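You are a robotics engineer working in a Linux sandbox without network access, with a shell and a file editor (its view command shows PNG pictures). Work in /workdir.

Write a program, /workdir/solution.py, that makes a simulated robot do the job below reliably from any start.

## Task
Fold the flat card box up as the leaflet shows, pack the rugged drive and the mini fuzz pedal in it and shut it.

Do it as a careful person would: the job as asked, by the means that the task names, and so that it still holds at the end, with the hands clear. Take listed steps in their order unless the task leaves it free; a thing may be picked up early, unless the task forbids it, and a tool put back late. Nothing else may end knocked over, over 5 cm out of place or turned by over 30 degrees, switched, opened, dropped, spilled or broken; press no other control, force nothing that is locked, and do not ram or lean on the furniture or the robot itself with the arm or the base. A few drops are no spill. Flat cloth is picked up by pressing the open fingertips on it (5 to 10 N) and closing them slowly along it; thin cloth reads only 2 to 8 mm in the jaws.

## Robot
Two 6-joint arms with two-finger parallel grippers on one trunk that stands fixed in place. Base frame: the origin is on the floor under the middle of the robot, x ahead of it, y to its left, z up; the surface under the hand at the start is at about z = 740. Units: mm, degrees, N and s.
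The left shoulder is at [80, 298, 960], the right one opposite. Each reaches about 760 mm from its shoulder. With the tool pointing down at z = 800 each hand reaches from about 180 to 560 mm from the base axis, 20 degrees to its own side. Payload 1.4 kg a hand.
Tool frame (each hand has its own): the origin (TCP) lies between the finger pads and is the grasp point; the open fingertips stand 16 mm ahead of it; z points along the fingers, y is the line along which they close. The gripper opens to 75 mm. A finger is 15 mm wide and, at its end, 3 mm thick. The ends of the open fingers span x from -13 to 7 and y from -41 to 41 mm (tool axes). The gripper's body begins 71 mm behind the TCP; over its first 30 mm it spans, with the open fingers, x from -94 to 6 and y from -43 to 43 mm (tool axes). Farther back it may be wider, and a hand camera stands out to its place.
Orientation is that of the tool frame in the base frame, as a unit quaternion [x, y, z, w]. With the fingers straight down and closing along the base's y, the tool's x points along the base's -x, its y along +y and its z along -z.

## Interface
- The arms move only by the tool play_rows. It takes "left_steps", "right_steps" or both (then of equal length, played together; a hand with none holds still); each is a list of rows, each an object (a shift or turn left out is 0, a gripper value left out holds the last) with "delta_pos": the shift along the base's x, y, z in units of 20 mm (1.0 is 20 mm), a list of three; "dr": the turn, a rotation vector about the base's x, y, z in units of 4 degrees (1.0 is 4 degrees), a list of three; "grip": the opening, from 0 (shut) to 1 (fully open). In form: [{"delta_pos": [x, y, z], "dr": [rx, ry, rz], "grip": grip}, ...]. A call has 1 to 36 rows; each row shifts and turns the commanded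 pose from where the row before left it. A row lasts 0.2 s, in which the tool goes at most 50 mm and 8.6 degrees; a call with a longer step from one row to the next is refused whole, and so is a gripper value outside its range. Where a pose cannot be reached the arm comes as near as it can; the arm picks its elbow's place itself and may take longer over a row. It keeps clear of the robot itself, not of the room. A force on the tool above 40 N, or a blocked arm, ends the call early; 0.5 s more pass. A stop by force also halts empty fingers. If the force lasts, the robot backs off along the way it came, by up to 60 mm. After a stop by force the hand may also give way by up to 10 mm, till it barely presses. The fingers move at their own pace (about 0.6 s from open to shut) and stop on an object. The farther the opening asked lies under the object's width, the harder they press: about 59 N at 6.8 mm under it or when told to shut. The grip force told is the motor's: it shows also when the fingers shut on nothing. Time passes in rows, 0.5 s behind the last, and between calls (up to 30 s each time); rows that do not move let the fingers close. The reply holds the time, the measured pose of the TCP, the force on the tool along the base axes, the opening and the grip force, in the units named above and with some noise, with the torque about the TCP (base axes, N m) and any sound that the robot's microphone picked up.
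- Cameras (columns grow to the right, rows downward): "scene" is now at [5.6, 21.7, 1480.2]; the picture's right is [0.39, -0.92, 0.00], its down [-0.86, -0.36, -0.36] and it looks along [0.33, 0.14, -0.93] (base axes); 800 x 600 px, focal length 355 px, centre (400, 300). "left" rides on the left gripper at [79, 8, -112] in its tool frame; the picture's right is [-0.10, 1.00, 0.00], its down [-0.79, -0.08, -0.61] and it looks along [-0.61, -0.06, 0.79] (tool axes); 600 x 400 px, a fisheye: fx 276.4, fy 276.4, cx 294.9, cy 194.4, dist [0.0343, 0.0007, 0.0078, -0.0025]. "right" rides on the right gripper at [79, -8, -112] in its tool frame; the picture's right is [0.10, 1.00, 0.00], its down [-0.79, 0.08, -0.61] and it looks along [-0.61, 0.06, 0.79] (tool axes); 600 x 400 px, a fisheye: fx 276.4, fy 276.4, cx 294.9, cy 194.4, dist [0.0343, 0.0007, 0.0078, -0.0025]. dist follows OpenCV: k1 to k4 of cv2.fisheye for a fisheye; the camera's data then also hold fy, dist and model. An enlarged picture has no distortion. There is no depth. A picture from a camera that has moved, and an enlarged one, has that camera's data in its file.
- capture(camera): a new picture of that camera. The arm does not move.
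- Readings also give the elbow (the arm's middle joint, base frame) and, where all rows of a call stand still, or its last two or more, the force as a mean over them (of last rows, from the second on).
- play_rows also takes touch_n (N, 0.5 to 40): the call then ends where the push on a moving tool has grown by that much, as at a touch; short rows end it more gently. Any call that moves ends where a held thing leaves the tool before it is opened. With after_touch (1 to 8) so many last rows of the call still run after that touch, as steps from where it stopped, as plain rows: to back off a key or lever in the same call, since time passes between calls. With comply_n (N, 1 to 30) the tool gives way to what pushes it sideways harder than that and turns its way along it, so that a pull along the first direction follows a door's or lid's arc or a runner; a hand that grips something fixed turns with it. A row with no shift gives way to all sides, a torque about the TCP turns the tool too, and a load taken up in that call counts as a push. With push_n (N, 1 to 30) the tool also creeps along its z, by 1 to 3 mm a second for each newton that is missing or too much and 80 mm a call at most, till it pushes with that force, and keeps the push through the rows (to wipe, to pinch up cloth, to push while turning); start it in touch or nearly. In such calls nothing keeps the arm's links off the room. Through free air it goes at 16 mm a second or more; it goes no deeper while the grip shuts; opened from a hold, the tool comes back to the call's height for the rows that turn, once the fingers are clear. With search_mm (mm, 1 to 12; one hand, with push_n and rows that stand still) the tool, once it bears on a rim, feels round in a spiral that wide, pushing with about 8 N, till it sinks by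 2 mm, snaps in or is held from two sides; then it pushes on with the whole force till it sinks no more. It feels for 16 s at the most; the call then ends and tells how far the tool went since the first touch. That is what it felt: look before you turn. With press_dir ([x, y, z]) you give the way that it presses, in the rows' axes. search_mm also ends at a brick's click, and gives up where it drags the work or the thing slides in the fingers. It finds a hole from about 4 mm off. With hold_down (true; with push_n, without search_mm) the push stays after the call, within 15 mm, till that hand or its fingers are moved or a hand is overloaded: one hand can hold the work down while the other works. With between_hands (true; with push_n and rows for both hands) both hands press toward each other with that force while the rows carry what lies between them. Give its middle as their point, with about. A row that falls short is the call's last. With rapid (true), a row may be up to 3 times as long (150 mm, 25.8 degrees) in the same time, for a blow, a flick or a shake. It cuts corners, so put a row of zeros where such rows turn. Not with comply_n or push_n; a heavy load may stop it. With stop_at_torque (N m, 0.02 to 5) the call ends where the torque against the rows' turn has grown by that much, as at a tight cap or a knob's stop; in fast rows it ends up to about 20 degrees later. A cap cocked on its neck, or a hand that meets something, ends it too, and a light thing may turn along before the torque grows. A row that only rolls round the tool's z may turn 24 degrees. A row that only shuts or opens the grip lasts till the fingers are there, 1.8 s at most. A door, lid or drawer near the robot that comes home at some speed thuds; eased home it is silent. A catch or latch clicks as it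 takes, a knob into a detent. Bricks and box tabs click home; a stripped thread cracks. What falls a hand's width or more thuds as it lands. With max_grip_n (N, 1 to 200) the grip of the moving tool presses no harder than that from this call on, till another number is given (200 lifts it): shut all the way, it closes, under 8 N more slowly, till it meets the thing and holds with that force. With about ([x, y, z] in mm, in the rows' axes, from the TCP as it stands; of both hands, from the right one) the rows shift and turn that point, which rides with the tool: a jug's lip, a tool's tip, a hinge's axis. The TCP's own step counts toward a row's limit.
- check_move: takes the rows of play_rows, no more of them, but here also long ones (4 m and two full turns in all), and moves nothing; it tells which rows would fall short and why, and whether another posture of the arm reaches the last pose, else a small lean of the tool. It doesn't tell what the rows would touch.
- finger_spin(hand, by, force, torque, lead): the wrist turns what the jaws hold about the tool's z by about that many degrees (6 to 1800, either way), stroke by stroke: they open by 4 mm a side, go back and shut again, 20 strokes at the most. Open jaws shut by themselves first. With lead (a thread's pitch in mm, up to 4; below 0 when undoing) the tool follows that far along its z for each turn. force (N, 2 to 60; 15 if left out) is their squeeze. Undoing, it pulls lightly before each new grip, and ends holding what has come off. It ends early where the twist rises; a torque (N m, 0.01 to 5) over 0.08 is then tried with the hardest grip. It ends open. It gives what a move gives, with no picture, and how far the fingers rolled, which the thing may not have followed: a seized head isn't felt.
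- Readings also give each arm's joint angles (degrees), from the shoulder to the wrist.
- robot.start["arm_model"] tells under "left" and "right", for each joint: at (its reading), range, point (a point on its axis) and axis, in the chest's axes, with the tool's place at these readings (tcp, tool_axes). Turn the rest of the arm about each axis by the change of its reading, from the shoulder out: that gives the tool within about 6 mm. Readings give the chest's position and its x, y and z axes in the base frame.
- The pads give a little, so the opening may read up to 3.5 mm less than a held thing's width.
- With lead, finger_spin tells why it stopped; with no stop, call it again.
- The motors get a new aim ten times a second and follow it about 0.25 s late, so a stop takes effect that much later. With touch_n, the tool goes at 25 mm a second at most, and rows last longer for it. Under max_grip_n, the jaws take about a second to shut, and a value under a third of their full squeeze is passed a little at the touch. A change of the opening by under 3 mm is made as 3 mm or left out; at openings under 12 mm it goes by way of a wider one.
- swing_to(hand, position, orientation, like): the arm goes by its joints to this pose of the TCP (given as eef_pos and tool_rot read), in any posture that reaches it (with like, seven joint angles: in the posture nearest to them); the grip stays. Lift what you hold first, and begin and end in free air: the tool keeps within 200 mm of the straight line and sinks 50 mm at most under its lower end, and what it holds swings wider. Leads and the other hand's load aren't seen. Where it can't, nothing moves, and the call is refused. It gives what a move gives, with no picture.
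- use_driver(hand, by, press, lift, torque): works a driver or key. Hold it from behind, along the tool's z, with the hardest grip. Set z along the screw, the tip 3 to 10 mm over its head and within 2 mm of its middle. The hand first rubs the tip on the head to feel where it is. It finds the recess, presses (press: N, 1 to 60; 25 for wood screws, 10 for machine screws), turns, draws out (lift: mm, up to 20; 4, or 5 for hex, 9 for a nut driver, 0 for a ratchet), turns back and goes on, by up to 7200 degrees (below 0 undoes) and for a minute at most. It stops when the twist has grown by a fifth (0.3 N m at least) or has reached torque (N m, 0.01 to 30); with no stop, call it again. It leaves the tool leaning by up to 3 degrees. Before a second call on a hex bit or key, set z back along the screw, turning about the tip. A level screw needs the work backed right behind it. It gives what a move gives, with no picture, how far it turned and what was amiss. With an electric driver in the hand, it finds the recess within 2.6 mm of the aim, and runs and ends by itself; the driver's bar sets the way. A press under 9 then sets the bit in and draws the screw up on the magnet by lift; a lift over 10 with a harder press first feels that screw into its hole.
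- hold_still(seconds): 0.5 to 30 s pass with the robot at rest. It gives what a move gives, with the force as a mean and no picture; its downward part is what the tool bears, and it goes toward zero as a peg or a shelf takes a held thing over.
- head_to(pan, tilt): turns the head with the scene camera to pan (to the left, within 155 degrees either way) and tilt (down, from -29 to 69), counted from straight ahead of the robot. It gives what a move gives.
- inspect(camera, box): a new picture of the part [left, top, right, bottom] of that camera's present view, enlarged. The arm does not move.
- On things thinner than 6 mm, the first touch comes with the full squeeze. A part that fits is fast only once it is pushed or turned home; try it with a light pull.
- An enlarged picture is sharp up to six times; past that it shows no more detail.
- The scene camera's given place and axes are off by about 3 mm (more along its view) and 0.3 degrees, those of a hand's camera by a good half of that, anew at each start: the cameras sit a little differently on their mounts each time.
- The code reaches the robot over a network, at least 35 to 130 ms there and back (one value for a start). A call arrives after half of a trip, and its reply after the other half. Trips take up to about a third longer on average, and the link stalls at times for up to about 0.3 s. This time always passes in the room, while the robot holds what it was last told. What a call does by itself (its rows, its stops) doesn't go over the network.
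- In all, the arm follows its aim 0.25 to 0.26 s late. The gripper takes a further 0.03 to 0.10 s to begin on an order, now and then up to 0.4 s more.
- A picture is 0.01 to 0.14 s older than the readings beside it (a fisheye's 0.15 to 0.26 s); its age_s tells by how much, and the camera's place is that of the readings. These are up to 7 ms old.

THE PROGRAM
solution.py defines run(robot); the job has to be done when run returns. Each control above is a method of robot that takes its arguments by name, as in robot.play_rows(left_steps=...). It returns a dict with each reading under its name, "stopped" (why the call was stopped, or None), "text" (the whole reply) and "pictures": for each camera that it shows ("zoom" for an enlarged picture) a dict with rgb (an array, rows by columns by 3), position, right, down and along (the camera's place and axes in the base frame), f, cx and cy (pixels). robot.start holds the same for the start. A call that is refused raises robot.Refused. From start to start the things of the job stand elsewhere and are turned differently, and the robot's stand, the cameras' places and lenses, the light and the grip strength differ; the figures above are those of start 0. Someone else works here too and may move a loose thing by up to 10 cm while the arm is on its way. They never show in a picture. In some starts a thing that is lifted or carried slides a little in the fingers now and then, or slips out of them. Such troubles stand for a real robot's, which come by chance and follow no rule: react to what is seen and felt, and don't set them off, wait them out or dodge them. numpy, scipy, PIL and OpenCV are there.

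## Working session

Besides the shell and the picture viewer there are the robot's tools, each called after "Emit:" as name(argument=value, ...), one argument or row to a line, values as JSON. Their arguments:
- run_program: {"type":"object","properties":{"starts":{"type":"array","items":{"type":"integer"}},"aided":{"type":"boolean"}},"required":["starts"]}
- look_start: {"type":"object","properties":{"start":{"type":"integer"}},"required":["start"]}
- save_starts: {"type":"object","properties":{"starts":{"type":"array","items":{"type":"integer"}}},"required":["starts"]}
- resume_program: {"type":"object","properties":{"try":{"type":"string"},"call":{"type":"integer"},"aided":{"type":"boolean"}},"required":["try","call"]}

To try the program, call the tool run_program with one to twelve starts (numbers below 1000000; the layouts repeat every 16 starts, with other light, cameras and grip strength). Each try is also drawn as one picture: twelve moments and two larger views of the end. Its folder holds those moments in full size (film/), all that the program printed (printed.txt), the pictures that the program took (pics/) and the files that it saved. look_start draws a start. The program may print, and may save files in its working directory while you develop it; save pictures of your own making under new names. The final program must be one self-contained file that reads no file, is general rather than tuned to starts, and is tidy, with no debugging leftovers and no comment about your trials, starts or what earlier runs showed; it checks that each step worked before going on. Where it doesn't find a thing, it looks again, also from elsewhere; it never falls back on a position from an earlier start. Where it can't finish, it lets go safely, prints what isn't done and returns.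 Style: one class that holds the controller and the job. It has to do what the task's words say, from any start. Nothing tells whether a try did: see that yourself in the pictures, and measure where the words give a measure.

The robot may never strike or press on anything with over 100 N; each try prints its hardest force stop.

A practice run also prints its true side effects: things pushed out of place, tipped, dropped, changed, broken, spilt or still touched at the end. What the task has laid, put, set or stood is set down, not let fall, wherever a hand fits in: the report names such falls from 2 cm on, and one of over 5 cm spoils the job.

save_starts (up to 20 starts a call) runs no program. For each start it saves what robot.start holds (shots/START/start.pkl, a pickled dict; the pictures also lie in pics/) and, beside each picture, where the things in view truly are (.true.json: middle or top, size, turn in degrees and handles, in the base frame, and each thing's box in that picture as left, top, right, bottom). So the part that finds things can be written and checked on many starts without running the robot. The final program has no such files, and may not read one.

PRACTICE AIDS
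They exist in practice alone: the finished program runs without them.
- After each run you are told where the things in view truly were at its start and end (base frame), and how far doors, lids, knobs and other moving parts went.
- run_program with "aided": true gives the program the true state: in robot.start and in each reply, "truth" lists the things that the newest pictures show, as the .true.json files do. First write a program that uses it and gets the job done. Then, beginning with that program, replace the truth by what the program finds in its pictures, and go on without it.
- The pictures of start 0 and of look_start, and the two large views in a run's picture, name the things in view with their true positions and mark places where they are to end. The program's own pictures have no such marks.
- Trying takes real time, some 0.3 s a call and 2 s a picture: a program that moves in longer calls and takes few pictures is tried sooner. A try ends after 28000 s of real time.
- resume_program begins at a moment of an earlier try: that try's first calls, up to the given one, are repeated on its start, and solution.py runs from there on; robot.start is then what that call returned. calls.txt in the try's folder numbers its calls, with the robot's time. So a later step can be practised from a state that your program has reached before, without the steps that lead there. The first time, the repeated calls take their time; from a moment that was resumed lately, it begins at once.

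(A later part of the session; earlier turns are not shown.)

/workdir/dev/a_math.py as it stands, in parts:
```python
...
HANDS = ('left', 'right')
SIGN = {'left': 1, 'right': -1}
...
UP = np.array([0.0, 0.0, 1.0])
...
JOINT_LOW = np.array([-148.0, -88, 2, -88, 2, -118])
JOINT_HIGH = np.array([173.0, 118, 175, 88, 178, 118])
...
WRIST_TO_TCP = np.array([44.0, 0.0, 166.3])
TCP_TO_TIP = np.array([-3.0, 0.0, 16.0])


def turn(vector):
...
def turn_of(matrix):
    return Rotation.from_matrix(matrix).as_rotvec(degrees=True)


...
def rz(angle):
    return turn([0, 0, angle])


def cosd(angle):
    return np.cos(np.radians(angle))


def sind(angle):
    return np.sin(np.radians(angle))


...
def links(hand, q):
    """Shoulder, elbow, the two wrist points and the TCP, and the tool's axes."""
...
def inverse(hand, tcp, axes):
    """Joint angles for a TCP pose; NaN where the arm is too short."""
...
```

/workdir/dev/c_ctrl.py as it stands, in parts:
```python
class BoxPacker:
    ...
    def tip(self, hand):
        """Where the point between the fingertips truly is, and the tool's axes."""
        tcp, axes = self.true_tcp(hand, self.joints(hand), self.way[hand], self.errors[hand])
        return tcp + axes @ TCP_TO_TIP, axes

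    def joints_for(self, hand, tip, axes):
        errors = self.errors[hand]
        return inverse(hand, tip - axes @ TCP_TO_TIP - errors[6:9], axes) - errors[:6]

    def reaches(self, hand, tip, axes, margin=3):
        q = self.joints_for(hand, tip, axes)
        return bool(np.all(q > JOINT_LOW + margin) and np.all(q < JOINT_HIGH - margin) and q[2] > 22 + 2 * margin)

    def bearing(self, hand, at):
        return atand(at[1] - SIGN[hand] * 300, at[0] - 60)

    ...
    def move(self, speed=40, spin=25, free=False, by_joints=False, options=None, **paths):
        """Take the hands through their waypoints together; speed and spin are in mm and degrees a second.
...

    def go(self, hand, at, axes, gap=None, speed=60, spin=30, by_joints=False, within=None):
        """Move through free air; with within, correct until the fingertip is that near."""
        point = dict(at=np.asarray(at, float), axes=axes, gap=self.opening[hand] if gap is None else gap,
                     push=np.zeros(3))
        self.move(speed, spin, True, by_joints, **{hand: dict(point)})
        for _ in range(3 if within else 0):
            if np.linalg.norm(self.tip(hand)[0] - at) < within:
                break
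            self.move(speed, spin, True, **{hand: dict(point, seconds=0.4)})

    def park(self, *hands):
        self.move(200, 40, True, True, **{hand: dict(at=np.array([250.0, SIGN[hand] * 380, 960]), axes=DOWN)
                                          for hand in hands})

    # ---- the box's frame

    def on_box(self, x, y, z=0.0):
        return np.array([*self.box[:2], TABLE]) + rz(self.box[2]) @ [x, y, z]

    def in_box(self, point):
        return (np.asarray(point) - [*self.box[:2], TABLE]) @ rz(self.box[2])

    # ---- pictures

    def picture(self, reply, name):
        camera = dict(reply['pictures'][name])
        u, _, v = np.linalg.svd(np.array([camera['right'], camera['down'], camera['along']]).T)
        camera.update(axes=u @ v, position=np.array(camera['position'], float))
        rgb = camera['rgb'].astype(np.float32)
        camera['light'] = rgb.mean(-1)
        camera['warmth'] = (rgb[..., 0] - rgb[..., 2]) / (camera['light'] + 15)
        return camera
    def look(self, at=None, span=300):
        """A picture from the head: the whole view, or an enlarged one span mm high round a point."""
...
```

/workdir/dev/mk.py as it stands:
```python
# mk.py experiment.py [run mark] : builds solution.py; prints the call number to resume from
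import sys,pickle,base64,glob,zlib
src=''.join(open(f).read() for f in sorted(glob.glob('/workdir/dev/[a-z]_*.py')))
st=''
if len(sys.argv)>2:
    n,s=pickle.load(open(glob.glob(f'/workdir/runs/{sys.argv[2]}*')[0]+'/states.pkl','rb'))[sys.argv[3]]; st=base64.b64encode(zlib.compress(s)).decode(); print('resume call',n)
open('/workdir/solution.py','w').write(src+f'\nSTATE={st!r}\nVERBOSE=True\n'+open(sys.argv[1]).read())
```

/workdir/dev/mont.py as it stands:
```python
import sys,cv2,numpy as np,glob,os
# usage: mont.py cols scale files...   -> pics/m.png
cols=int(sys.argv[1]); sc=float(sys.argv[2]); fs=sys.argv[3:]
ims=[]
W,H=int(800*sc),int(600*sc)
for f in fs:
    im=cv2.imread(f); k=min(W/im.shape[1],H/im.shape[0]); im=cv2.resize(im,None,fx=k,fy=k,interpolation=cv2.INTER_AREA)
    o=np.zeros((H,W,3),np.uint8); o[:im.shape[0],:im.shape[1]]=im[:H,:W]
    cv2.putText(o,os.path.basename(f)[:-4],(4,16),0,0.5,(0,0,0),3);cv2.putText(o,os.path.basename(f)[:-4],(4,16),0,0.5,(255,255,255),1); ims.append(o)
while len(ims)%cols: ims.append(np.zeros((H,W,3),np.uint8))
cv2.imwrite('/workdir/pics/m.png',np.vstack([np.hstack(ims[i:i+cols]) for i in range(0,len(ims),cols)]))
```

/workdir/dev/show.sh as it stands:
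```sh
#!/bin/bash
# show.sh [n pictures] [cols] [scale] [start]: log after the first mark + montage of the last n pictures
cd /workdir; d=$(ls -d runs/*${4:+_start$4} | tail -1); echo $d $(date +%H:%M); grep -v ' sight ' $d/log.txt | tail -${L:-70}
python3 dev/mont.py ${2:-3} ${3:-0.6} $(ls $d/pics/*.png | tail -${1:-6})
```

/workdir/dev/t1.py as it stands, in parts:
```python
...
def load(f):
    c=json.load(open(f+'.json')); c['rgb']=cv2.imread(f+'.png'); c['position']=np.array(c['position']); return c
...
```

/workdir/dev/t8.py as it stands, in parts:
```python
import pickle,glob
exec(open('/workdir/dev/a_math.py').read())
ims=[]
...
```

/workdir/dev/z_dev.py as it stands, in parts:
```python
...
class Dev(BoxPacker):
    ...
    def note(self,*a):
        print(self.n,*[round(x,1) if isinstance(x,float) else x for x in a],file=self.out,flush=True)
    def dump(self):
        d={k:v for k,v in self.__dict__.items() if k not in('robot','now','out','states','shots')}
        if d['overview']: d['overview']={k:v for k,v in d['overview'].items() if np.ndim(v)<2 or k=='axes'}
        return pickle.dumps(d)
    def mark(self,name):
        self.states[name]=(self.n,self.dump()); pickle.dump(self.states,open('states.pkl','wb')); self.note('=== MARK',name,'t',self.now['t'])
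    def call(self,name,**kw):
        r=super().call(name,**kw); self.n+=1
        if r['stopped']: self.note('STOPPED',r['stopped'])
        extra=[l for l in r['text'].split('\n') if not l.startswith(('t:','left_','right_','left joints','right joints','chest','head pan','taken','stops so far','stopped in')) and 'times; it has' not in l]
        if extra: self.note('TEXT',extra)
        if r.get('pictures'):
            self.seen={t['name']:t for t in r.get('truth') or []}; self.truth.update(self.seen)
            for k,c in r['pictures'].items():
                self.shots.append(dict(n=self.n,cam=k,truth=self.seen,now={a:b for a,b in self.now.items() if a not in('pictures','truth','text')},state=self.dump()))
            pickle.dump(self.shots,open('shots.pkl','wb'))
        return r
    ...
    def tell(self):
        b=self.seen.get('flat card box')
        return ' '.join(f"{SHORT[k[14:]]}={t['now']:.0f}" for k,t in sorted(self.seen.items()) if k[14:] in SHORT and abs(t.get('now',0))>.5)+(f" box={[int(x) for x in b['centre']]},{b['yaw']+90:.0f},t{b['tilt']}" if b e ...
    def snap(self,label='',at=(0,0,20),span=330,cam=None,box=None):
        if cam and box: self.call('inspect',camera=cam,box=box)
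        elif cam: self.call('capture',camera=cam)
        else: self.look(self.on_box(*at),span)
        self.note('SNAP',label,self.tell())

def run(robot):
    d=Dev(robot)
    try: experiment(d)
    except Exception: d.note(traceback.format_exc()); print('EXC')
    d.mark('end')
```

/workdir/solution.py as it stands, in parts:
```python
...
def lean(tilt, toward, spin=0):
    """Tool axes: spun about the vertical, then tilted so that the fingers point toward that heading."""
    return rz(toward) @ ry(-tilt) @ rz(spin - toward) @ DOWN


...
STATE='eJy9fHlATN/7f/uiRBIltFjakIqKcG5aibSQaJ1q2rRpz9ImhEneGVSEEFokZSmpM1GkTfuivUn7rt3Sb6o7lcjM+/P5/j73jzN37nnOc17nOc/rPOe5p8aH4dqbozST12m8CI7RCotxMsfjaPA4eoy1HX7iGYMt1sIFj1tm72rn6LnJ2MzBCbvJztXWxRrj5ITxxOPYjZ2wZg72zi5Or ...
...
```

```bash
cd /workdir && cat > dev/t9.py <<'E'
import pickle,re,glob,sys
exec(open('dev/a_math.py').read()+open('dev/b_card.py').read())
np.set_printoptions(precision=0,suppress=True,linewidth=200)
for y,tilt,toward,spin,poses,text in pickle.load(open(sorted(glob.glob('runs/*'))[-1]+'/chk.pkl','rb')):
    m=re.search(r'\(row (\d+): ([^;]*); short by ([\d.]+)',text)
    if not m: print(y,tilt,toward,spin,text[:60]); continue
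    at,A=poses[int(m[1])-1]; at=at+[float(m[3]),0,0]; tcp=at-A@TCP_TO_TIP
    print(y,tilt,toward,spin,'x',round(at[0]),m[2][-22:],'cam',tcp+A@[79,8,-112],'q',inverse('left',tcp,A),'wrist',links('left',np.nan_to_num(inverse('left',tcp,A)))[0][3])
E
python3 dev/t9.py
```

```text
85 0 0 0 x 174  meet the robot's body cam [ 92.  93. 878.] q [ 54.  21. 136.  23.  90.  54.] wrist [215.  85. 932.]
85 15 0 0 x 302  meet the robot's body cam [190.  93. 852.] q [ 43.  26. 126.  17. 100.  42.] wrist [294.  85. 937.]
85 30 0 0 x 325  meet the robot's body cam [190.  93. 820.] q [ 46.  24. 135.  -0. 111.  42.] wrist [269.  85. 928.]
85 45 0 0 x 334  meet the robot's body cam [186.  93. 783.] q [ 51.  25. 144. -21. 123.  41.] wrist [234.  85. 908.]
85 0 0 -90 x 207  meet the robot's body cam [215. 167. 878.] q [ 60.  25. 128.  26.  90. -30.] wrist [207.  44. 932.]
85 30 0 -90 x 258  meet the robot's body cam [201. 167. 865.] q [ 67.  26. 138.   4. 117. -26.] wrist [167.  44. 908.]
85 45 0 -90 x 311  meet the robot's body cam [226. 167. 846.] q [ 65.  33. 140. -16. 130. -34.] wrist [182.  44. 879.]
85 0 0 85 x 321 (1 is at the shoulder) cam [306.   4. 878.] q [ 33.  29. 123.  29.  90. 118.] wrist [325. 126. 932.]
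85 30 0 80 x 338 (1 is at the shoulder) cam [255.   6. 850.] q [ 42.  22. 145. -10. 110. 118.] wrist [253. 125. 911.]
85 35 -90 0 x 268  meet the robot's body cam [186. 165. 850.] q [ 24.  27. 140.  -3.  58.  28.] wrist [309. 190. 899.]
85 30 -30 -30 x 304  meet the robot's body cam [191. 159. 820.] q [ 44.  19. 144. -12.  97.  12.] wrist [256. 113. 928.]
180 0 0 0 x 175  meet the robot's body cam [ 93. 188. 878.] q [ 38.   9. 152.  18.  90.  38.] wrist [216. 180. 932.]
180 15 0 0 x 302  meet the robot's body cam [190. 188. 852.] q [ 27.  17. 141.   9.  97.  26.] wrist [294. 180. 937.]
180 30 0 0 x 325  meet the robot's body cam [190. 188. 820.] q [ 30.  15. 150. -12. 104.  26.] wrist [269. 180. 928.]
180 45 0 0 x 334  meet the robot's body cam [186. 188. 783.] q [ 35.  19. 161. -40. 114.  26.] wrist [234. 180. 908.]
180 0 0 -90 x 207  meet the robot's body cam [215. 262. 878.] q [ 48.  13. 147.  20.  90. -42.] wrist [207. 139. 932.]
180 30 0 -90 x 258  meet the robot's body cam [201. 262. 865.] q [ 56.  14. 160. -12. 115. -37.] wrist [167. 139. 908.]
180 45 0 -90 x 311  meet the robot's body cam [226. 262. 846.] q [ 53.  28. 161. -40. 124. -47.] wrist [182. 139. 879.]
180 0 0 85 x 207  meet the robot's body cam [192.  99. 878.] q [ 28.   5. 158.  17.  90. 113.] wrist [211. 221. 932.]
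180 30 0 80 x 268  meet the robot's body cam [185. 101. 850.] q [ 33.   7. 172. -25. 106. 109.] wrist [183. 220. 911.]
180 35 -90 0 x 268  meet the robot's body cam [186. 260. 850.] q [  4.  25. 142.  10.  55.   4.] wrist [309. 285. 899.]
180 30 -30 -30 x 303  meet the robot's body cam [190. 254. 820.] q [ 25.  11. 157. -18.  88.  -4.] wrist [255. 208. 928.]
230 0 0 0 x 199  meet the robot's body cam [117. 238. 878.] q [ 21.   9. 153.  18.  90.  21.] wrist [240. 230. 932.]
230 15 0 0 x 301  meet the robot's body cam [189. 238. 852.] q [ 17.  14. 146.   6.  94.  16.] wrist [293. 230. 937.]
230 30 0 0 x 325  meet the robot's body cam [190. 238. 820.] q [ 18.  11. 156. -16.  99.  16.] wrist [269. 230. 928.]
230 45 0 0 x 335  meet the robot's body cam [187. 238. 783.] q [ 22.  18. 167. -48. 105.  16.] wrist [235. 230. 908.]
230 0 0 -90 x 207  meet the robot's body cam [215. 312. 878.] q [ 37.   7. 155.  18.  90. -53.] wrist [207. 189. 932.]
230 30 0 -90 x 258  meet the robot's body cam [201. 312. 865.] q [ 46.   9. 170. -21. 111. -48.] wrist [167. 189. 908.]
230 45 0 -90 x 311  meet the robot's body cam [226. 312. 846.] q [ 42.  30. 171. -57. 118. -57.] wrist [182. 189. 879.]
230 0 0 85 x 207  meet the robot's body cam [192. 149. 878.] q [ 11.   1. 162.  17.  90.  96.] wrist [211. 271. 932.]
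230 30 0 80 x 278 (1 is at the shoulder) cam [195. 151. 850.] q [ 13.   6. 176. -31.  96.  91.] wrist [193. 270. 911.]
230 35 -90 0 x 267  meet the robot's body cam [185. 310. 850.] q [ -8.  27. 139.  20.  55. -10.] wrist [308. 335. 899.]
230 30 -30 -30 x 303  meet the robot's body cam [190. 304. 820.] q [ 12.   8. 161. -17.  81. -16.] wrist [255. 258. 928.]
```

```bash
cd /workdir
python3 - <<'E'
import re
p='/workdir/dev/c_ctrl.py'; s=open(p).read()
s=s.replace("""        q = self.joints_for(hand, tip, axes)
        return bool(np.all(q > JOINT_LOW + margin) and np.all(q < JOINT_HIGH - margin) and q[2] > 22 + 2 * margin)
""","""        q = self.joints_for(hand, tip, axes)
        eye = tip + axes @ [82, SIGN[hand] * 8, -128]
        return bool(np.all(q > JOINT_LOW + margin) and np.all(q < JOINT_HIGH - margin) and q[2] > 22 + 2 * margin
                    and np.linalg.norm(np.maximum(eye[::2] - BODY_CORNER, 0)) > 22 + margin)
""")
s=s.replace("""    # ---- pictures
""","""    def spot(self, at, axes, gap=0, finger=0, push=(0, 0, 0), **more):
        \"\"\"A waypoint from the box's frame; finger +1 or -1 puts that one of the open fingers at the point.\"\"\"
        axes = rz(self.box[2]) @ axes
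        return dict(at=self.on_box(*at) - finger * gap / 2 * axes[:, 1], axes=axes, gap=gap,
                    push=rz(self.box[2]) @ push, **more)

    # ---- pictures
""")
s=s.replace("""    def go(self, hand, at, axes, gap=None, speed=60, spin=30, by_joints=False, within=None):""","""    def go(self, hand, at, axes, gap=None, speed=60, spin=30, by_joints=False, within=None, push=None):""")
open(p,'w').write(s)
p='/workdir/dev/a_math.py'; s=open(p).read()
s=s.replace("TCP_TO_TIP = np.array([-3.0, 0.0, 16.0])\n","TCP_TO_TIP = np.array([-3.0, 0.0, 16.0])\nBODY_CORNER = np.array([162.0, 850.0])\n")
open(p,'w').write(s)
p='/workdir/dev/z_dev.py'; s=open(p).read()
s=s.replace("""    def snap(""","""    def fin(self,h,finger=0):
        p,A=self.tip(h); return self.in_box(p+finger*A[:,1]*self.now[h+'_gripper_width']/2),np.array(self.now[h+'_ft_force'])@rz(self.box[2])
    def peek(self,at=(0,0,20),span=330):
        self.look(self.on_box(*at),span); return self.tell()
    def snap(""")
open(p,'w').write(s)
E
cat >> dev/d_job.py <<'E'

    def hold_floor(self, hand, x, y):
        """Press the box to the table with the open fingertips."""
        axes = lean(30, -70 * SIGN[hand], -70 * SIGN[hand])
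        self.move(150, 40, True, True, **{hand: self.spot((x, y, 85), axes, 50)})
        self.move(80, 25, True, **{hand: self.spot((x, y, 12), axes, 50)})
        self.move(30, **{hand: self.spot((x, y, 4), axes, 50, push=-20 * UP)})
E
cat > dev/e10.py <<'E'
def experiment(d):
    global VERBOSE
    VERBOSE=False
    d.hold_floor('right',0,0); d.mark('held')
    h='left'; gap=55
    for name,(x,y),nrm,f,lift in [('back',(104.7,128.2),63,6,22),('front',(-91,133.4),90,6,16)]:
        n=np.array([cosd(nrm),sind(nrm),0]); A=lean(4,nrm+180,nrm-90); p=np.array([x,y,0.])
        S=lambda out,z,**k: d.spot(p+out*n+z*UP,A,gap,1,**k)
        d.move(150,40,True,True,left=S(9,50)); d.move(50,25,True,left=S(7,7))
        d.move(20,left=S(6,-1,push=-3*UP)); d.note(name,*d.fin(h,1))
        d.move(30,left=S(-3,-1,push=-f*n-3*UP,seconds=1.2)); d.note(*d.fin(h,1),d.peek(p,200))
        for z in np.linspace(0,lift,5)[1:]:
            d.move(7,left=S(-3,z,push=-f*n+UP*min(2,z*.15))); d.note(z,*d.fin(h,1),d.peek(p,200))
        d.move(left=[S(-3,lift,push=.01*UP),S(15,lift+10)]); d.note('rest',d.peek(p,200))
        d.move(80,25,True,left=S(15,60))
E
python3 dev/mk.py dev/e10.py 022_start12 placed
```

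```text
resume call 67
```

Emit:
resume_program(
  try="022_start12",
  call=67,
  aided=true,
)

```text
start 12: the program ran to its end; ended at 144 s after 35 calls; force stops 0; side effects: post box is still touched; picture: runs/024_start12/film.png
truly, at the start (base frame, mm): flat card box middle [441.0, 22.0, 741.0], turned -90.0 degrees; rugged drive middle [571.0, -219.0, 749.0], turned 153.0 degrees; flat card box inside top [443.0, 22.0, 743.0], turned -90.0 degrees; mini fuzz pedal middle [374.0, -228.0, 756.0], turned 29.0 degrees; flat card box inner wall middle [303.0, 22.0, 741.0], turned to -0.0 degrees (shut 90.0, open 0.0); flat card box wall top middle [328.0, 22.0, 741.0], turned to -0.0 degrees (shut 90.0, open 0.0); cleaner bottle cap middle [341.0, -470.0, 748.0], turned 90.0 degrees; flat card box front wall middle [353.0, 22.0, 741.0], turned to -0.0 degrees (shut 90.0, open 0.0); flat card box left front ear middle [350.0, 135.0, 741.0], turned to -0.0 degrees (shut 90.0, open 0.0); flat card box right front ear middle [351.0, -91.0, 741.0], turned to -0.0 degrees (shut 90.0, open 0.0); flat card box left side middle [441.0, 135.0, 741.0], turned to 0.0 degrees (shut 90.0, open 0.0); flat card box right side middle [441.0, -91.0, 741.0], turned to 0.0 degrees (shut 90.0, open 0.0); duster middle [486.0, -394.0, 756.0], its own corners [[472.0, -278.0, 742.0], [413.0, -367.0, 741.0], [402.0, -487.0, 741.0], [553.0, -401.0, 741.0]], 29% lying open; flat card box back wall middle [529.0, 22.0, 741.0], turned to -0.0 degrees (shut 90.0, open 0.0); flat card box left back ear middle [528.0, 135.0, 741.0], turned to 0.0 degrees (shut 90.0, open 0.0); flat card box right back ear middle [529.0, -91.0, 741.0], turned to 0.0 degrees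 (shut 90.0, open 0.0)
truly, at the end (base frame, mm): flat card box middle [393.0, 75.0, 741.0], turned -90.0 degrees; rugged drive middle [571.0, -219.0, 749.0], turned 153.0 degrees; flat card box inside top [394.0, 75.0, 743.0], turned -90.0 degrees; mini fuzz pedal middle [374.0, -228.0, 756.0], turned 29.0 degrees; flat card box left front ear middle [303.0, 188.0, 745.0], turned to 7.2 degrees (shut 90.0, open 0.0); flat card box front wall middle [304.0, 76.0, 742.0], turned to 0.1 degrees (shut 90.0, open 0.0); flat card box back wall middle [481.0, 75.0, 741.0], turned to 0.1 degrees (shut 90.0, open 0.0); flat card box right side middle [392.0, -38.0, 741.0], turned to 0.1 degrees (shut 90.0, open 0.0); flat card box wall top middle [279.0, 76.0, 742.0], turned to -0.0 degrees (shut 90.0, open 0.0); flat card box left side middle [393.0, 189.0, 742.0], turned to 0.6 degrees (shut 90.0, open 0.0); flat card box right front ear middle [302.0, -37.0, 742.0], turned to 0.1 degrees (shut 90.0, open 0.0); flat card box inner wall middle [255.0, 76.0, 742.0], turned to -0.0 degrees (shut 90.0, open 0.0); flat card box right back ear middle [480.0, -38.0, 742.0], turned to 0.2 degrees (shut 90.0, open 0.0); flat card box left back ear middle [480.0, 188.0, 742.0], turned to 0.0 degrees (shut 90.0, open 0.0); flat card box lid middle [564.0, 75.0, 742.0], turned to -0.0 degrees (shut 90.0, open 0.0); flat card box right lid wing middle [566.0, -28.0, 742.0], turned to 0.0 degrees (shut 90.0, open 0.0)
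truly, parts that move: flat card box inner wall turns from 90 (shut) to 0 (open) degrees: -0 at the start, -0 to -0 on the way, -0 at the end; flat card box wall top turns from 90 (shut) to 0 (open) degrees: -0 at the start, -0 to -0 on the way, -0 at the end; flat card box front wall turns from 90 (shut) to 0 (open) degrees: -0 at the start, -0 to 0.1 on the way, 0.1 at the end; flat card box left front ear turns from 90 (shut) to 0 (open) degrees: -0 at the start, -0 to 24.7 on the way, 7.2 at the end; flat card box right front ear turns from 90 (shut) to 0 (open) degrees: -0 at the start, -0 to 0.1 on the way, 0.1 at the end; flat card box left side turns from 90 (shut) to 0 (open) degrees: 0 at the start, 0 to 8.4 on the way, 0.6 at the end; flat card box right side turns from 90 (shut) to 0 (open) degrees: 0 at the start, 0 to 0.1 on the way, 0.1 at the end; flat card box back wall turns from 90 (shut) to 0 (open) degrees: -0 at the start, -0 to 0.1 on the way, 0.1 at the end
```

```bash
cd /workdir && dev/show.sh 12 4 0.45
```

```text
runs/024_start12 04:58
70 === MARK held t 112.4
73 back [104.6 135.1  -1.6] [-13.7   4.7   5.7]
75 [100.7 126.1  -1.4] [12.9  3.4  0.1]  box=[393, 76, 741],0,t0
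77 5.5 [100.9 125.8   3.5] [ 1.3  7.8 -4.9] lb=4 ls=2 box=[393, 76, 741],0,t0
79 11.0 [87.5 95.5 13.2] [ 2.5 -0.6 -3.8] ls=1 box=[393, 76, 741],0,t0
81 16.5 [83.2 94.  17.6] [ 1.8 -0.4 -5.3] ls=1 box=[393, 76, 741],0,t0
83 22.0 [82.6 93.9 23.2] [ 2.7 -0.8 -4.6] ls=1 box=[393, 76, 741],0,t0
85 rest ls=1 box=[393, 76, 741],0,t0
89 front [-92.4 140.4  -1.4] [-7.2  4.3  7.3]
91 [-92.3 129.4  -1.3] [-4.1 10.3  3.9] ls=1 box=[393, 76, 741],0,t0
93 4.0 [-92.7 128.9   2.8] [-0.6  8.3 -6.7] lf=4 ls=3 box=[393, 76, 741],0,t0
95 8.0 [-92.4 128.7   7.9] [ 0.2  7.8 -7.2] lf=11 ls=5 box=[393, 75, 741],0,t0
97 12.0 [-91.8 127.9  12.3] [ 1.6  6.  -6.3] lf=18 ls=7 box=[393, 75, 741],0,t0
99 16.0 [-90.9 127.3  16.4] [-0.5  6.5 -7. ] lf=25 ls=8 box=[393, 75, 741],0,t0
101 rest lf=7 ls=1 box=[393, 75, 741],0,t0
102 === MARK end t 144.0
```

```bash
cd /workdir && cat > dev/e10.py <<'E'
def experiment(d):
    global VERBOSE
    VERBOSE=False
    gap=55
    for h,t0 in (('left',-8),('right',-3)):
      s=SIGN[h]; M=np.array([1,s,1])
      if s<0:
        d.move(right=d.spot((0,0,70),lean(30,70,70),50)); d.park('right'); d.hold_floor('left',0,0)
      for name,(x,y),nrm,f,lift,roll,k in [('back',(104.7,128.2),63,6,20,12,.15),('front',(-91,133.4),90,6,16,8,.15),('side',(0,135),90,9,18,24,.3)]:
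        n=np.array([cosd(nrm),sind(nrm),0])*M; p=np.array([x,y,0.])*M
        S=lambda out,z,**k: d.spot(p+out*n+z*UP,lean(t0-roll*np.clip(z/lift,0,1)*(out<0),s*(nrm+180),s*(nrm-90)),gap,s,**k)
        try: d.move(150,40,True,True,**{h:S(9,50)})
        except RuntimeError as e: d.note(e); continue
        d.move(50,25,True,**{h:S(7,7)})
        d.move(20,**{h:S(6,-1,push=-3*UP)}); d.note(name,*d.fin(h,s))
        d.move(30,**{h:S(-3,-1,push=-f*n-3*UP,seconds=1.2)}); d.note(*d.fin(h,s))
        for z in np.linspace(0,lift,4)[1:]:
            d.move(7,**{h:S(-3,z,push=-f*n+UP*min(13,z)*k)}); d.note(z,*d.fin(h,s),d.peek(p,200))
        d.move(**{h:[S(-3,lift,push=.01*UP),S(15,lift+10)]}); d.note('rest',d.peek(p,200))
        d.move(80,25,True,**{h:S(15,60)})
E
python3 dev/mk.py dev/e10.py 024 held
```

```text
resume call 70
```

Emit:
resume_program(
  try="024_start12",
  call=70,
  aided=true,
)

```text
start 12: the program ran to its end; ended at 221 s after 73 calls; force stops 0; side effects: none; picture: runs/025_start12/film.png
truly, at the start (base frame, mm): flat card box middle [441.0, 22.0, 741.0], turned -90.0 degrees; rugged drive middle [571.0, -219.0, 749.0], turned 153.0 degrees; flat card box inside top [443.0, 22.0, 743.0], turned -90.0 degrees; mini fuzz pedal middle [374.0, -228.0, 756.0], turned 29.0 degrees; flat card box inner wall middle [303.0, 22.0, 741.0], turned to -0.0 degrees (shut 90.0, open 0.0); flat card box wall top middle [328.0, 22.0, 741.0], turned to -0.0 degrees (shut 90.0, open 0.0); cleaner bottle cap middle [341.0, -470.0, 748.0], turned 90.0 degrees; flat card box front wall middle [353.0, 22.0, 741.0], turned to -0.0 degrees (shut 90.0, open 0.0); flat card box left front ear middle [350.0, 135.0, 741.0], turned to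 -0.0 degrees (shut 90.0, open 0.0); flat card box right front ear middle [351.0, -91.0, 741.0], turned to -0.0 degrees (shut 90.0, open 0.0); flat card box left side middle [441.0, 135.0, 741.0], turned to 0.0 degrees (shut 90.0, open 0.0); flat card box right side middle [441.0, -91.0, 741.0], turned to 0.0 degrees (shut 90.0, open 0.0); duster middle [486.0, -394.0, 756.0], its own corners [[472.0, -278.0, 742.0], [413.0, -367.0, 741.0], [402.0, -487.0, 741.0], [553.0, -401.0, 741.0]], 29% lying open; flat card box back wall middle [529.0, 22.0, 741.0], turned to -0.0 degrees (shut 90.0, open 0.0); flat card box left back ear middle [528.0, 135.0, 741.0], turned to 0.0 degrees (shut 90.0, open 0.0); flat card box right back ear middle [529.0, -91.0, 741.0], turned to 0.0 degrees (shut 90.0, open 0.0)
truly, at the end (base frame, mm): flat card box middle [384.0, 64.0, 741.0], turned -90.0 degrees; rugged drive middle [571.0, -219.0, 749.0], turned 153.0 degrees; flat card box inside top [386.0, 64.0, 743.0], turned -90.0 degrees; mini fuzz pedal middle [374.0, -228.0, 756.0], turned 29.0 degrees; flat card box left front ear middle [294.0, 177.0, 742.0], turned to 0.1 degrees (shut 90.0, open 0.0); flat card box inner wall middle [247.0, 65.0, 742.0], turned to -0.0 degrees (shut 90.0, open 0.0); flat card box wall top middle [271.0, 64.0, 742.0], turned to -0.0 degrees (shut 90.0, open 0.0); flat card box front wall middle [296.0, 64.0, 742.0], turned to 0.0 degrees (shut 90.0, open 0.0); flat card box left side middle [385.0, 177.0, 742.0], turned to 0.1 degrees (shut 90.0, open 0.0); flat card box right front ear middle [294.0, -49.0, 742.0], turned to 0.1 degrees (shut 90.0, open 0.0); flat card box right side middle [384.0, -49.0, 742.0], turned to 0.1 degrees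 (shut 90.0, open 0.0); flat card box left back ear middle [472.0, 177.0, 742.0], turned to 0.2 degrees (shut 90.0, open 0.0); flat card box right back ear middle [472.0, -49.0, 742.0], turned to 0.2 degrees (shut 90.0, open 0.0); duster middle [486.0, -394.0, 756.0], its own corners [[472.0, -278.0, 742.0], [413.0, -367.0, 741.0], [402.0, -487.0, 741.0], [553.0, -401.0, 741.0]], 29% lying open; flat card box back wall middle [473.0, 64.0, 742.0], turned to 0.0 degrees (shut 90.0, open 0.0); cleaner bottle cap middle [341.0, -470.0, 748.0], turned 90.0 degrees
truly, parts that move: flat card box inner wall turns from 90 (shut) to 0 (open) degrees: -0 at the start, -0 to -0 on the way, -0 at the end; flat card box wall top turns from 90 (shut) to 0 (open) degrees: -0 at the start, -0 to -0 on the way, -0 at the end; flat card box front wall turns from 90 (shut) to 0 (open) degrees: -0 at the start, -0.1 to 0.1 on the way, 0 at the end; flat card box left front ear turns from 90 (shut) to 0 (open) degrees: -0 at the start, -0 to 0.1 on the way, 0.1 at the end; flat card box right front ear turns from 90 (shut) to 0 (open) degrees: -0 at the start, -0 to 0.1 on the way, 0.1 at the end; flat card box left side turns from 90 (shut) to 0 (open) degrees: 0 at the start, 0 to 0.1 on the way, 0.1 at the end; flat card box right side turns from 90 (shut) to 0 (open) degrees: 0 at the start, 0 to 0.1 on the way, 0.1 at the end; flat card box back wall turns from 90 (shut) to 0 (open) degrees: -0 at the start, -0 to 0.1 on the way, 0 at the end
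EXC
```

```bash
cd /workdir && dev/show.sh 12 4 0.45
```

```text
runs/025_start12 05:01
73 back [104.3 134.4   8.3] [-3.2  1.6 10.4]
74 [101.2 121.8   7.9] [12.8 -1.9  3.6]
76 6.7 [101.9  96.4   9. ] [13.5 -4.7 -0.5]  box=[393, 76, 741],0,t0
78 13.3 [101.4  96.3  13.1] [13.  -5.3 -1.7]  box=[393, 76, 741],0,t0
80 20.0 [93.  98.6 17.1] [10.3 -4.6 -3.2]  box=[393, 76, 741],0,t0
82 rest  box=[393, 76, 741],0,t0
86 front [-92.2 141.7   8.9] [-0.3  1.8 15.7]
87 [-91.1 137.6   9.5] [-4.2 14.1 12.8]
88 TEXT ['the left forearm leant on something, up to 9 N']
89 5.3 [-92.3 133.2  10.5] [-5.9 15.3  6.2]  box=[393, 76, 741],0,t0
90 TEXT ['the left forearm leant on something, up to 12 N']
91 10.7 [-88.9 128.3  10.8] [-4.1 16.4  2.9]  box=[393, 76, 741],0,t0
92 TEXT ['the left forearm leant on something, up to 13 N']
93 16.0 [-88.9 128.   10.8] [-4.2 15.2  2.9]  box=[393, 76, 741],0,t0
94 TEXT ['left hand out of reach, approached as far as the arm can: row 1 (row 1: the arm would meet the other arm; short by 16.0 mm and 4.0 degrees)', 'the left forearm leant on something, up to 13 N']
95 rest  box=[393, 76, 741],0,t0
96 TEXT ['left hand out of reach, approached as far as the arm can: row 1 (row 1: the arm would meet the other arm; short by 12.0 mm and 5.0 degrees)', 'the left forearm leant on something, up to 13 N']
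97 TEXT ['left hand out of reach, approached as far as the arm can: row 1 (row 1: the arm would meet the other arm; short by 29.0 mm and 2.0 degrees)', 'the left forearm leant on something, up to 13 N']
98 TEXT ['left hand out of reach, approached as far as the arm can: row 1 (row 1: the arm would meet the other arm; short by 39.0 mm and 2.0 degrees)', 'the left forearm leant on something, up to 13 N']
99 TEXT ['left hand out of reach, approached as far as the arm can: row 1 (row 1: the arm would meet the other arm; short by 38.0 mm and 2.0 degrees)', 'the left forearm leant on something, up to 13 N']
99 side [-88.8 126.6  10.9] [-3.6 15.2  2.9]
100 TEXT ['left hand out of reach, approached as far as the arm can: row 1 (row 1: the arm would meet the other arm; short by 18.0 mm and 2.0 degrees)', 'the left forearm leant on something, up to 13 N']
100 [-88.  128.4  10.9] [-3.7 13.8  2.9]
101 TEXT ['left hand out of reach, approached as far as the arm can: row 1 (row 1: the arm would meet the other arm; short by 6.0 mm and 5.0 degrees)', 'the left forearm leant on something, up to 13 N']
102 6.0 [-88.4 127.4  10.7] [-3.7 14.7  2.7]  box=[393, 75, 741],0,t0
103 TEXT ['left hand out of reach, approached as far as the arm can: row 1 (row 1: the arm would meet the other arm; short by 1.0 mm and 4.0 degrees)', 'the left forearm leant on something, up to 13 N']
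104 12.0 [-88.3 127.4  10.7] [-3.3 14.6  2.3]  box=[393, 75, 741],0,t0
105 TEXT ['left hand out of reach, approached as far as the arm can: row 1 (row 1: the arm would meet the other arm; short by 2.0 mm and 3.0 degrees)', 'the left forearm leant on something, up to 13 N']
106 18.0 [-88.3 127.3  10.7] [-2.9 13.9  3.1]  box=[393, 75, 741],0,t0
107 TEXT ['the left forearm leant on something, up to 13 N']
108 rest  box=[393, 75, 741],0,t0
112 TEXT ["left hand out of reach, approached as far as the arm can: row 2 (row 2: the arm would meet the robot's body; short by 17.0 mm and 6.0 degrees)"]
113 TEXT ["left hand out of reach, approached as far as the arm can: row 1 (row 1: the arm would meet the robot's body; short by 26.0 mm and 8.0 degrees)"]
114 TEXT ["left hand out of reach, approached as far as the arm can: row 1 (row 1: the arm would meet the robot's body; short by 24.0 mm and 8.0 degrees)"]
115 the right hand does not reach [ 265. -356.  950.] [nan nan nan nan nan nan]
116 TEXT ["left hand out of reach, approached as far as the arm can: row 2 (row 2: the arm would meet the robot's body; short by 5.0 mm and 2.0 degrees)"]
117 TEXT ['right hand out of reach, approached as far as the arm can: row 3 (row 3: joint 4 at its end (1 is at the shoulder); short by 5.0 mm and 0.0 degrees)']
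119 TEXT ['right hand out of reach, approached as far as the arm can: row 3 (row 3: joint 4 at its end (1 is at the shoulder); short by 11.0 mm and 0.0 degrees)']
122 front [-118.  -356.2  125.9] [ 0.6 -2.2  3. ]
123 [-118.8 -313.4  121.8] [-5.9 -4.2 -0.9]
125 5.3 [-107.3 -300.8  132.6] [-5.  -4.5 -1.6]  box=[384, 64, 741],0,t0
127 10.7 [-109.3 -301.2  138.2] [-6.1 -5.1 -2.7]  box=[384, 64, 741],0,t0
129 16.0 [-109.6 -299.8  142.7] [-6.2 -5.2 -2.2]  box=[384, 64, 741],0,t0
131 rest  box=[384, 64, 741],0,t0
133 TEXT ['right hand out of reach, approached as far as the arm can: row 5 (row 5: joint 4 at its end (1 is at the shoulder); short by 45.0 mm and 0.0 degrees)']
134 TEXT ['right hand out of reach, approached as far as the arm can: row 1 (row 1: joint 4 at its end (1 is at the shoulder); short by 43.0 mm and 0.0 degrees)']
136 TEXT ['right hand out of reach, approached as far as the arm can: row 4 (row 4: joint 4 at its end (1 is at the shoulder); short by 8.0 mm and 0.0 degrees)']
138 side [ -99.6 -380.3  172.5] [ 0.  -0.8  4.2]
139 [ -96.8 -318.   171. ] [-3.8 -3.1 -2.1]
141 6.0 [ -83.9 -309.9  183.6] [-6.7 -4.1 -4.2]  box=[384, 64, 741],0,t0
143 12.0 [ -88.  -312.7  188. ] [-5.2 -5.1 -2.1]  box=[384, 64, 741],0,t0
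143 Traceback (most recent call last):
  File "solution.py", line 605, in run
    try: experiment(d)
         ~~~~~~~~~~^^^
  File "solution.py", line 628, in experiment
    d.move(7,**{h:S(-3,z,push=-f*n+UP*min(13,z)*k)}); d.note(z,*d.fin(h,s),d.peek(p,200))
    ~~~~~~^^^^^^^^^^^^^^^^^^^^^^^^^^^^^^^^^^^^^^^^^^
  File "solution.py", line 582, in move
    r=super().move(*a,**kw)
  File "solution.py", line 312, in move
    raise RuntimeError(f'the {hand} hand does not reach {np.round(at)} {q}')
RuntimeError: the right hand does not reach [390. -28. 746.] [nan nan nan nan nan nan]

143 === MARK end t 220.9
```

```bash
cd /workdir && ls runs/025_start12/film; python3 dev/mont.py 2 1.0 $(ls runs/025_start12/film/* | sed -n '3p;5p')
```

```text
00_105s.png
01_111s.png
02_117s.png
03_131s.png
04_139s.png
05_148s.png
06_156s.png
07_167s.png
08_176s.png
09_198s.png
10_214s.png
11_221s.png
```

View /workdir/pics/m.png

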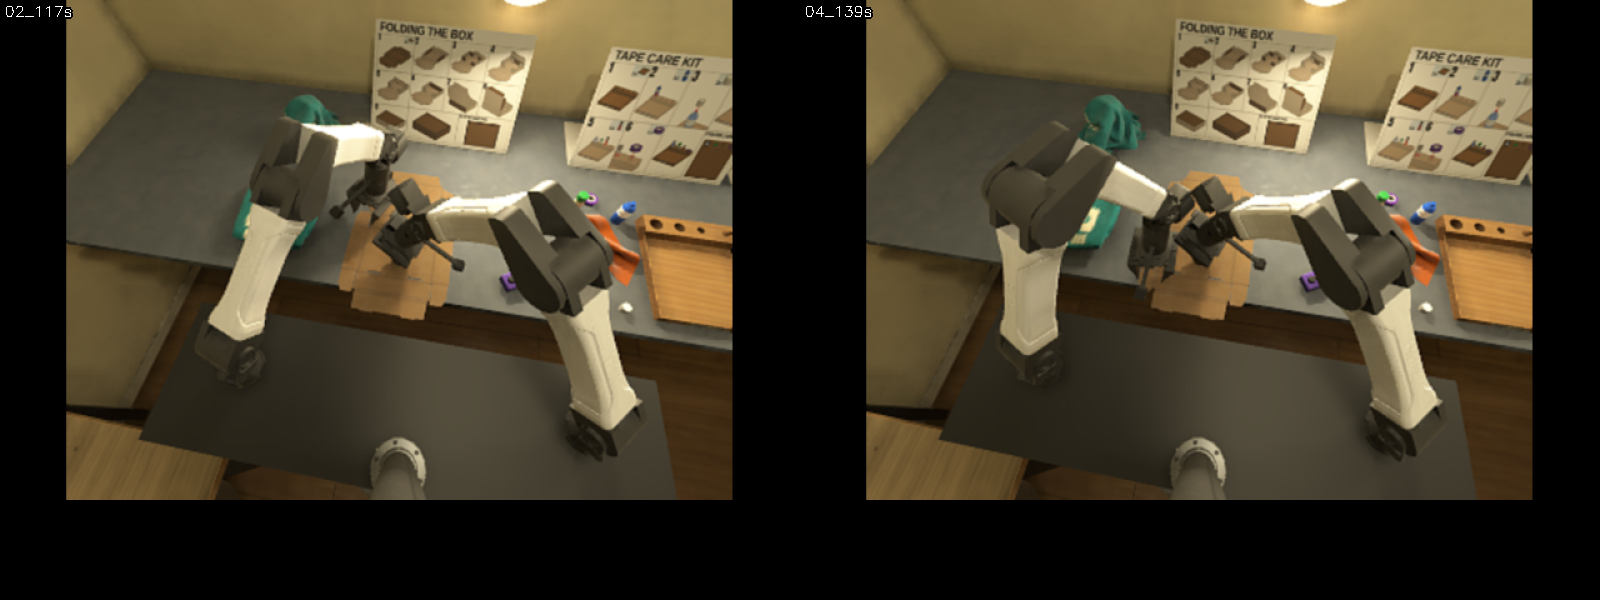

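```bash
cd /workdir && python3 - <<'E'
p='/workdir/dev/z_dev.py'; s=open(p).read()
s=s.replace("""        if extra: self.note('TEXT',extra)
""","""        if extra: self.note('TEXT',extra)
        if 'out of reach' in r['text'] or 'leant' in r['text']: raise RuntimeError('short row')
""")
s=s.replace("except Exception: d.note(traceback.format_exc()); print('EXC')","except Exception as e: d.note('EXC',[(f.name,f.lineno) for f in traceback.extract_tb(e.__traceback__)][1:],repr(e)); print('EXC')")
open(p,'w').write(s)
E
cat > dev/e9.py <<'E'
def experiment(d):
    out=[]; g=np.random.default_rng(0)
    def rows(hand,poses):
        tcp,ax=d.aim[hand]; R=[]
        for at,A in poses:
            t=at-A@TCP_TO_TIP; R.append(dict(delta_pos=((t-tcp)/20).tolist(),dr=(turn_of(A@ax.T)/4).tolist())); tcp,ax=t,A
        return R
    d.errors={h:np.zeros(15) for h in HANDS}
    while len(out)<260:
        P={}
        for h in HANDS:
            s=SIGN[h]; sp=g.uniform(-110,60); A=lean(g.uniform(0,45),s*g.uniform(-130,30),s*sp); x=400+g.uniform(-70,70); z=800+g.uniform(0,60)
            P[h]=[(np.array([330.,s*330,900]),lean(0,0,s*sp))]+[(np.array([x,s*y,z]),A) for y in np.arange(140,-28,-5)]
        if not all(d.reaches(h,*P[h][k],2) for h in HANDS for k in (1,12,24)): continue
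        r=d.robot.check_move(**{h+'_steps':rows(h,P[h]) for h in HANDS}); out.append((P,r['text']))
    pickle.dump(out,open('chk.pkl','wb'))
E
python3 dev/mk.py dev/e9.py 022_start12 placed
```

```text
resume call 67
```

Emit:
resume_program(
  try="022_start12",
  call=67,
  aided=true,
)

```text
start 12: the program ran to its end; ended at 119 s after 260 calls; force stops 0; side effects: none; picture: runs/026_start12/film.png
truly, at the start (base frame, mm): flat card box middle [441.0, 22.0, 741.0], turned -90.0 degrees; rugged drive middle [571.0, -219.0, 749.0], turned 153.0 degrees; flat card box inside top [443.0, 22.0, 743.0], turned -90.0 degrees; mini fuzz pedal middle [374.0, -228.0, 756.0], turned 29.0 degrees; flat card box inner wall middle [303.0, 22.0, 741.0], turned to -0.0 degrees (shut 90.0, open 0.0); flat card box wall top middle [328.0, 22.0, 741.0], turned to -0.0 degrees (shut 90.0, open 0.0); cleaner bottle cap middle [341.0, -470.0, 748.0], turned 90.0 degrees; flat card box front wall middle [353.0, 22.0, 741.0], turned to -0.0 degrees (shut 90.0, open 0.0); flat card box left front ear middle [350.0, 135.0, 741.0], turned to -0.0 degrees (shut 90.0, open 0.0); flat card box right front ear middle [351.0, -91.0, 741.0], turned to -0.0 degrees (shut 90.0, open 0.0); flat card box left side middle [441.0, 135.0, 741.0], turned to 0.0 degrees (shut 90.0, open 0.0); flat card box right side middle [441.0, -91.0, 741.0], turned to 0.0 degrees (shut 90.0, open 0.0); duster middle [486.0, -394.0, 756.0], its own corners [[472.0, -278.0, 742.0], [413.0, -367.0, 741.0], [402.0, -487.0, 741.0], [553.0, -401.0, 741.0]], 29% lying open; flat card box back wall middle [529.0, 22.0, 741.0], turned to -0.0 degrees (shut 90.0, open 0.0); flat card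 box left back ear middle [528.0, 135.0, 741.0], turned to 0.0 degrees (shut 90.0, open 0.0); flat card box right back ear middle [529.0, -91.0, 741.0], turned to 0.0 degrees (shut 90.0, open 0.0)
truly, at the end (base frame, mm): flat card box middle [393.0, 76.0, 742.0], turned -90.0 degrees; rugged drive middle [571.0, -219.0, 749.0], turned 153.0 degrees; flat card box inside top [394.0, 76.0, 743.0], turned -90.0 degrees; mini fuzz pedal middle [374.0, -228.0, 756.0], turned 29.0 degrees; cleaner bottle cap middle [341.0, -470.0, 748.0], turned 90.0 degrees; folded teal t-shirt middle [465.0, 407.0, 771.0], turned -89.0 degrees; flat card box left front ear middle [303.0, 189.0, 742.0], turned to 0.1 degrees (shut 90.0, open 0.0); folded teal t-shirt middle [473.0, 412.0, 750.0], turned -91.0 degrees; duster middle [486.0, -394.0, 756.0], its own corners [[472.0, -278.0, 742.0], [413.0, -367.0, 741.0], [402.0, -487.0, 741.0], [553.0, -401.0, 741.0]], 29% lying open; flat card box left side middle [393.0, 189.0, 741.0], turned to -0.0 degrees (shut 90.0, open 0.0); flat card box left back ear middle [481.0, 188.0, 742.0], turned to 0.2 degrees (shut 90.0, open 0.0); flat card box inner wall middle [255.0, 76.0, 742.0], turned to -0.0 degrees (shut 90.0, open 0.0); flat card box wall top middle [280.0, 76.0, 742.0], turned to -0.0 degrees (shut 90.0, open 0.0); flat card box front wall middle [304.0, 76.0, 742.0], turned to 0.1 degrees (shut 90.0, open 0.0); swab tube middle [600.0, -365.0, 780.0], turned -90.0 degrees; dust brush middle [600.0, -305.0, 776.0], turned -90.0 degrees
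truly, parts that move: flat card box inner wall turns from 90 (shut) to 0 (open) degrees: -0 at the start, -0 to -0 on the way, -0 at the end; flat card box wall top turns from 90 (shut) to 0 (open) degrees: -0 at the start, -0 to -0 on the way, -0 at the end; flat card box front wall turns from 90 (shut) to 0 (open) degrees: -0 at the start, -0 to 0.1 on the way, 0.1 at the end; flat card box left front ear turns from 90 (shut) to 0 (open) degrees: -0 at the start, -0 to 0.1 on the way, 0.1 at the end; flat card box right front ear turns from 90 (shut) to 0 (open) degrees: -0 at the start, -0 to -0 on the way, -0 at the end; flat card box left side turns from 90 (shut) to 0 (open) degrees: 0 at the start, 0 to 0 on the way, -0 at the end; flat card box right side turns from 90 (shut) to 0 (open) degrees: 0 at the start, 0 to 0 on the way, 0 at the end; flat card box back wall turns from 90 (shut) to 0 (open) degrees: -0 at the start, -0 to -0 on the way, -0 at the end
```

```bash
cd /workdir && cp $(ls -d runs/* | tail -1)/chk.pkl dev/chk2.pkl && cat > dev/t10.py <<'E'
import pickle,re,glob,sys,collections
exec(open('dev/a_math.py').read()+open('dev/b_card.py').read())
np.set_printoptions(precision=0,suppress=True,linewidth=200)
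D=[]; data=pickle.load(open('dev/chk2.pkl','rb')); print(data[0][1])
for P,text in data:
    ms=re.findall(r'\(row (\d+): ([^;]*); short by ([\d.]+)',text)
    if not ms: continue
    m=min(ms,key=lambda m:int(m[0]))
    if 'other arm' not in m[1] or int(m[0])<3: continue
    k=int(m[0])-1; e={}
    for h in HANDS:
        at,A=P[h][k]; at=at+[0,SIGN[h]*2.5,0]; e[h]=(links(h,inverse(h,at-A@TCP_TO_TIP,A))[0],A,at)
    D.append(e)
print(len(D))
names=['fore','w1','w12','w2','w3','mot','body','base','fing','tip','arm','cam']
def pts(h,L,A,at):
    return np.array([.2*L[1]+.8*L[2],L[2],(L[2]+L[3])/2,L[3],at+A@[0,0,-182],at+A@[-41,0,-145],at+A@[-41,0,-100],at+A@[-25,0,-60],at+A@[-8,0,-30],at+A@[0,0,-5],at+A@[30,0,-130],at+A@[82,SIGN[h]*8,-128]])
X=np.array([np.linalg.norm(pts('left',*e['left'])[:,None]-pts('right',*e['right'])[None],axis=2) for e in D])
def res(r): return (X-r[:,None]-r[None]).min((1,2))
best=None
for t in range(8):
    f=least_squares(res,np.array([30,40,35,40,20,35,50,30,15,10,15,28.])+np.random.randn(12)*5*(t>0),loss='soft_l1',f_scale=3)
    if best is None or f.cost<best.cost: best=f
print(dict(zip(names,best.x.round())),np.percentile(best.fun,[0,5,25,50,75,95,100]))
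r=best.x; print(collections.Counter(tuple(sorted(names[i] for i in np.unravel_index(x.argmin(),x.shape))) for x in X-r[:,None]-r[None]).most_common(14))
E
python3 dev/t10.py
```

```text
right hand would fall short: row 26 (row 26: the arm would meet the other arm; short by 5.0 mm and 0.0 degrees; another posture of the arm reaches the last pose)
91
{'fore': np.float64(20.0), 'w1': np.float64(72.0), 'w12': np.float64(72.0), 'w2': np.float64(66.0), 'w3': np.float64(25.0), 'mot': np.float64(49.0), 'body': np.float64(-1.0), 'base': np.float64(5.0), 'fing': np.float64(-2.0), 'tip': np.float64(-20.0), 'arm': np.float64(-33.0), 'cam': np.float64(-9.0)} [-33. -10.  -4.  -0.   3.  17.  53.]
[(('w12', 'w12'), 24), (('w12', 'w2'), 20), (('w2', 'w2'), 16), (('w1', 'w12'), 10), (('cam', 'mot'), 4), (('w1', 'w2'), 3), (('mot', 'mot'), 3), (('cam', 'w2'), 3), (('mot', 'w12'), 3), (('mot', 'w2'), 2), (('w1', 'w1'), 2), (('cam', 'w12'), 1)]
```

```bash
cd /workdir && python3 - <<'E'
import pickle,re,collections
data=pickle.load(open('dev/chk2.pkl','rb'))
print(collections.Counter(tuple((h,w[-12:]) for h,w in re.findall(r'(\w+) hand would[^(]*\(row \d+: ([^;]*);',t)) for P,t in data).most_common(8))
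for P,t in data[1:9]: print(t[:230])
E
sed -i 's/at,A=P\[h\]\[k\]; at=at+\[0,SIGN\[h\]\*2.5,0\]/at,A=P[h][k if h=="right" else -1]; at=at+[0,-2.5*(h=="right"),0]/' dev/t10.py; sed -i 's/    D.append(e)/    if "left hand" not in text: D.append(e)/; s/dict(zip(names,best.x.round()))/dict(zip(names,map(int,best.x)))/' dev/t10.py; python3 dev/t10.py
```

```text
[((), 161), ((('left', 'he other arm'),), 63), ((('right', 'he other arm'),), 26), ((('left', 'this posture'),), 3), ((('left', 'he other arm'), ('right', 'he shoulder)')), 2), ((('left', 'he shoulder)'),), 2), ((('right', 'he shoulder)'),), 2), ((('left', 'he other arm'), ('right', 'this posture')), 1)]
every row is in reach
left hand would fall short: row 7 (row 7: the arm would meet the other arm; short by 4.0 mm and 0.0 degrees; another posture of the arm reaches the last pose)
every row is in reach
left hand would fall short: row 23 (row 23: the arm would meet the other arm; short by 5.0 mm and 0.0 degrees; another posture of the arm reaches the last pose)
every row is in reach
every row is in reach
every row is in reach
right hand would fall short: row 29 (row 29: the arm would meet the other arm; short by 5.0 mm and 0.0 degrees; another posture of the arm reaches the last pose)
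right hand would fall short: row 26 (row 26: the arm would meet the other arm; short by 5.0 mm and 0.0 degrees; another posture of the arm reaches the last pose)
26
{'fore': 57, 'w1': 14, 'w12': 25, 'w2': 1, 'w3': 18, 'mot': 25, 'body': -57, 'base': 0, 'fing': 15, 'tip': 16, 'arm': 3, 'cam': 23} [-22. -15.  -3.   0.   3.  11.  18.]
[(('mot', 'mot'), 6), (('mot', 'w3'), 4), (('fing', 'tip'), 3), (('fore', 'w12'), 3), (('cam', 'cam'), 2), (('tip', 'tip'), 2), (('w12', 'w3'), 2), (('base', 'cam'), 1), (('fing', 'fing'), 1), (('fore', 'fore'), 1), (('mot', 'w12'), 1)]
```

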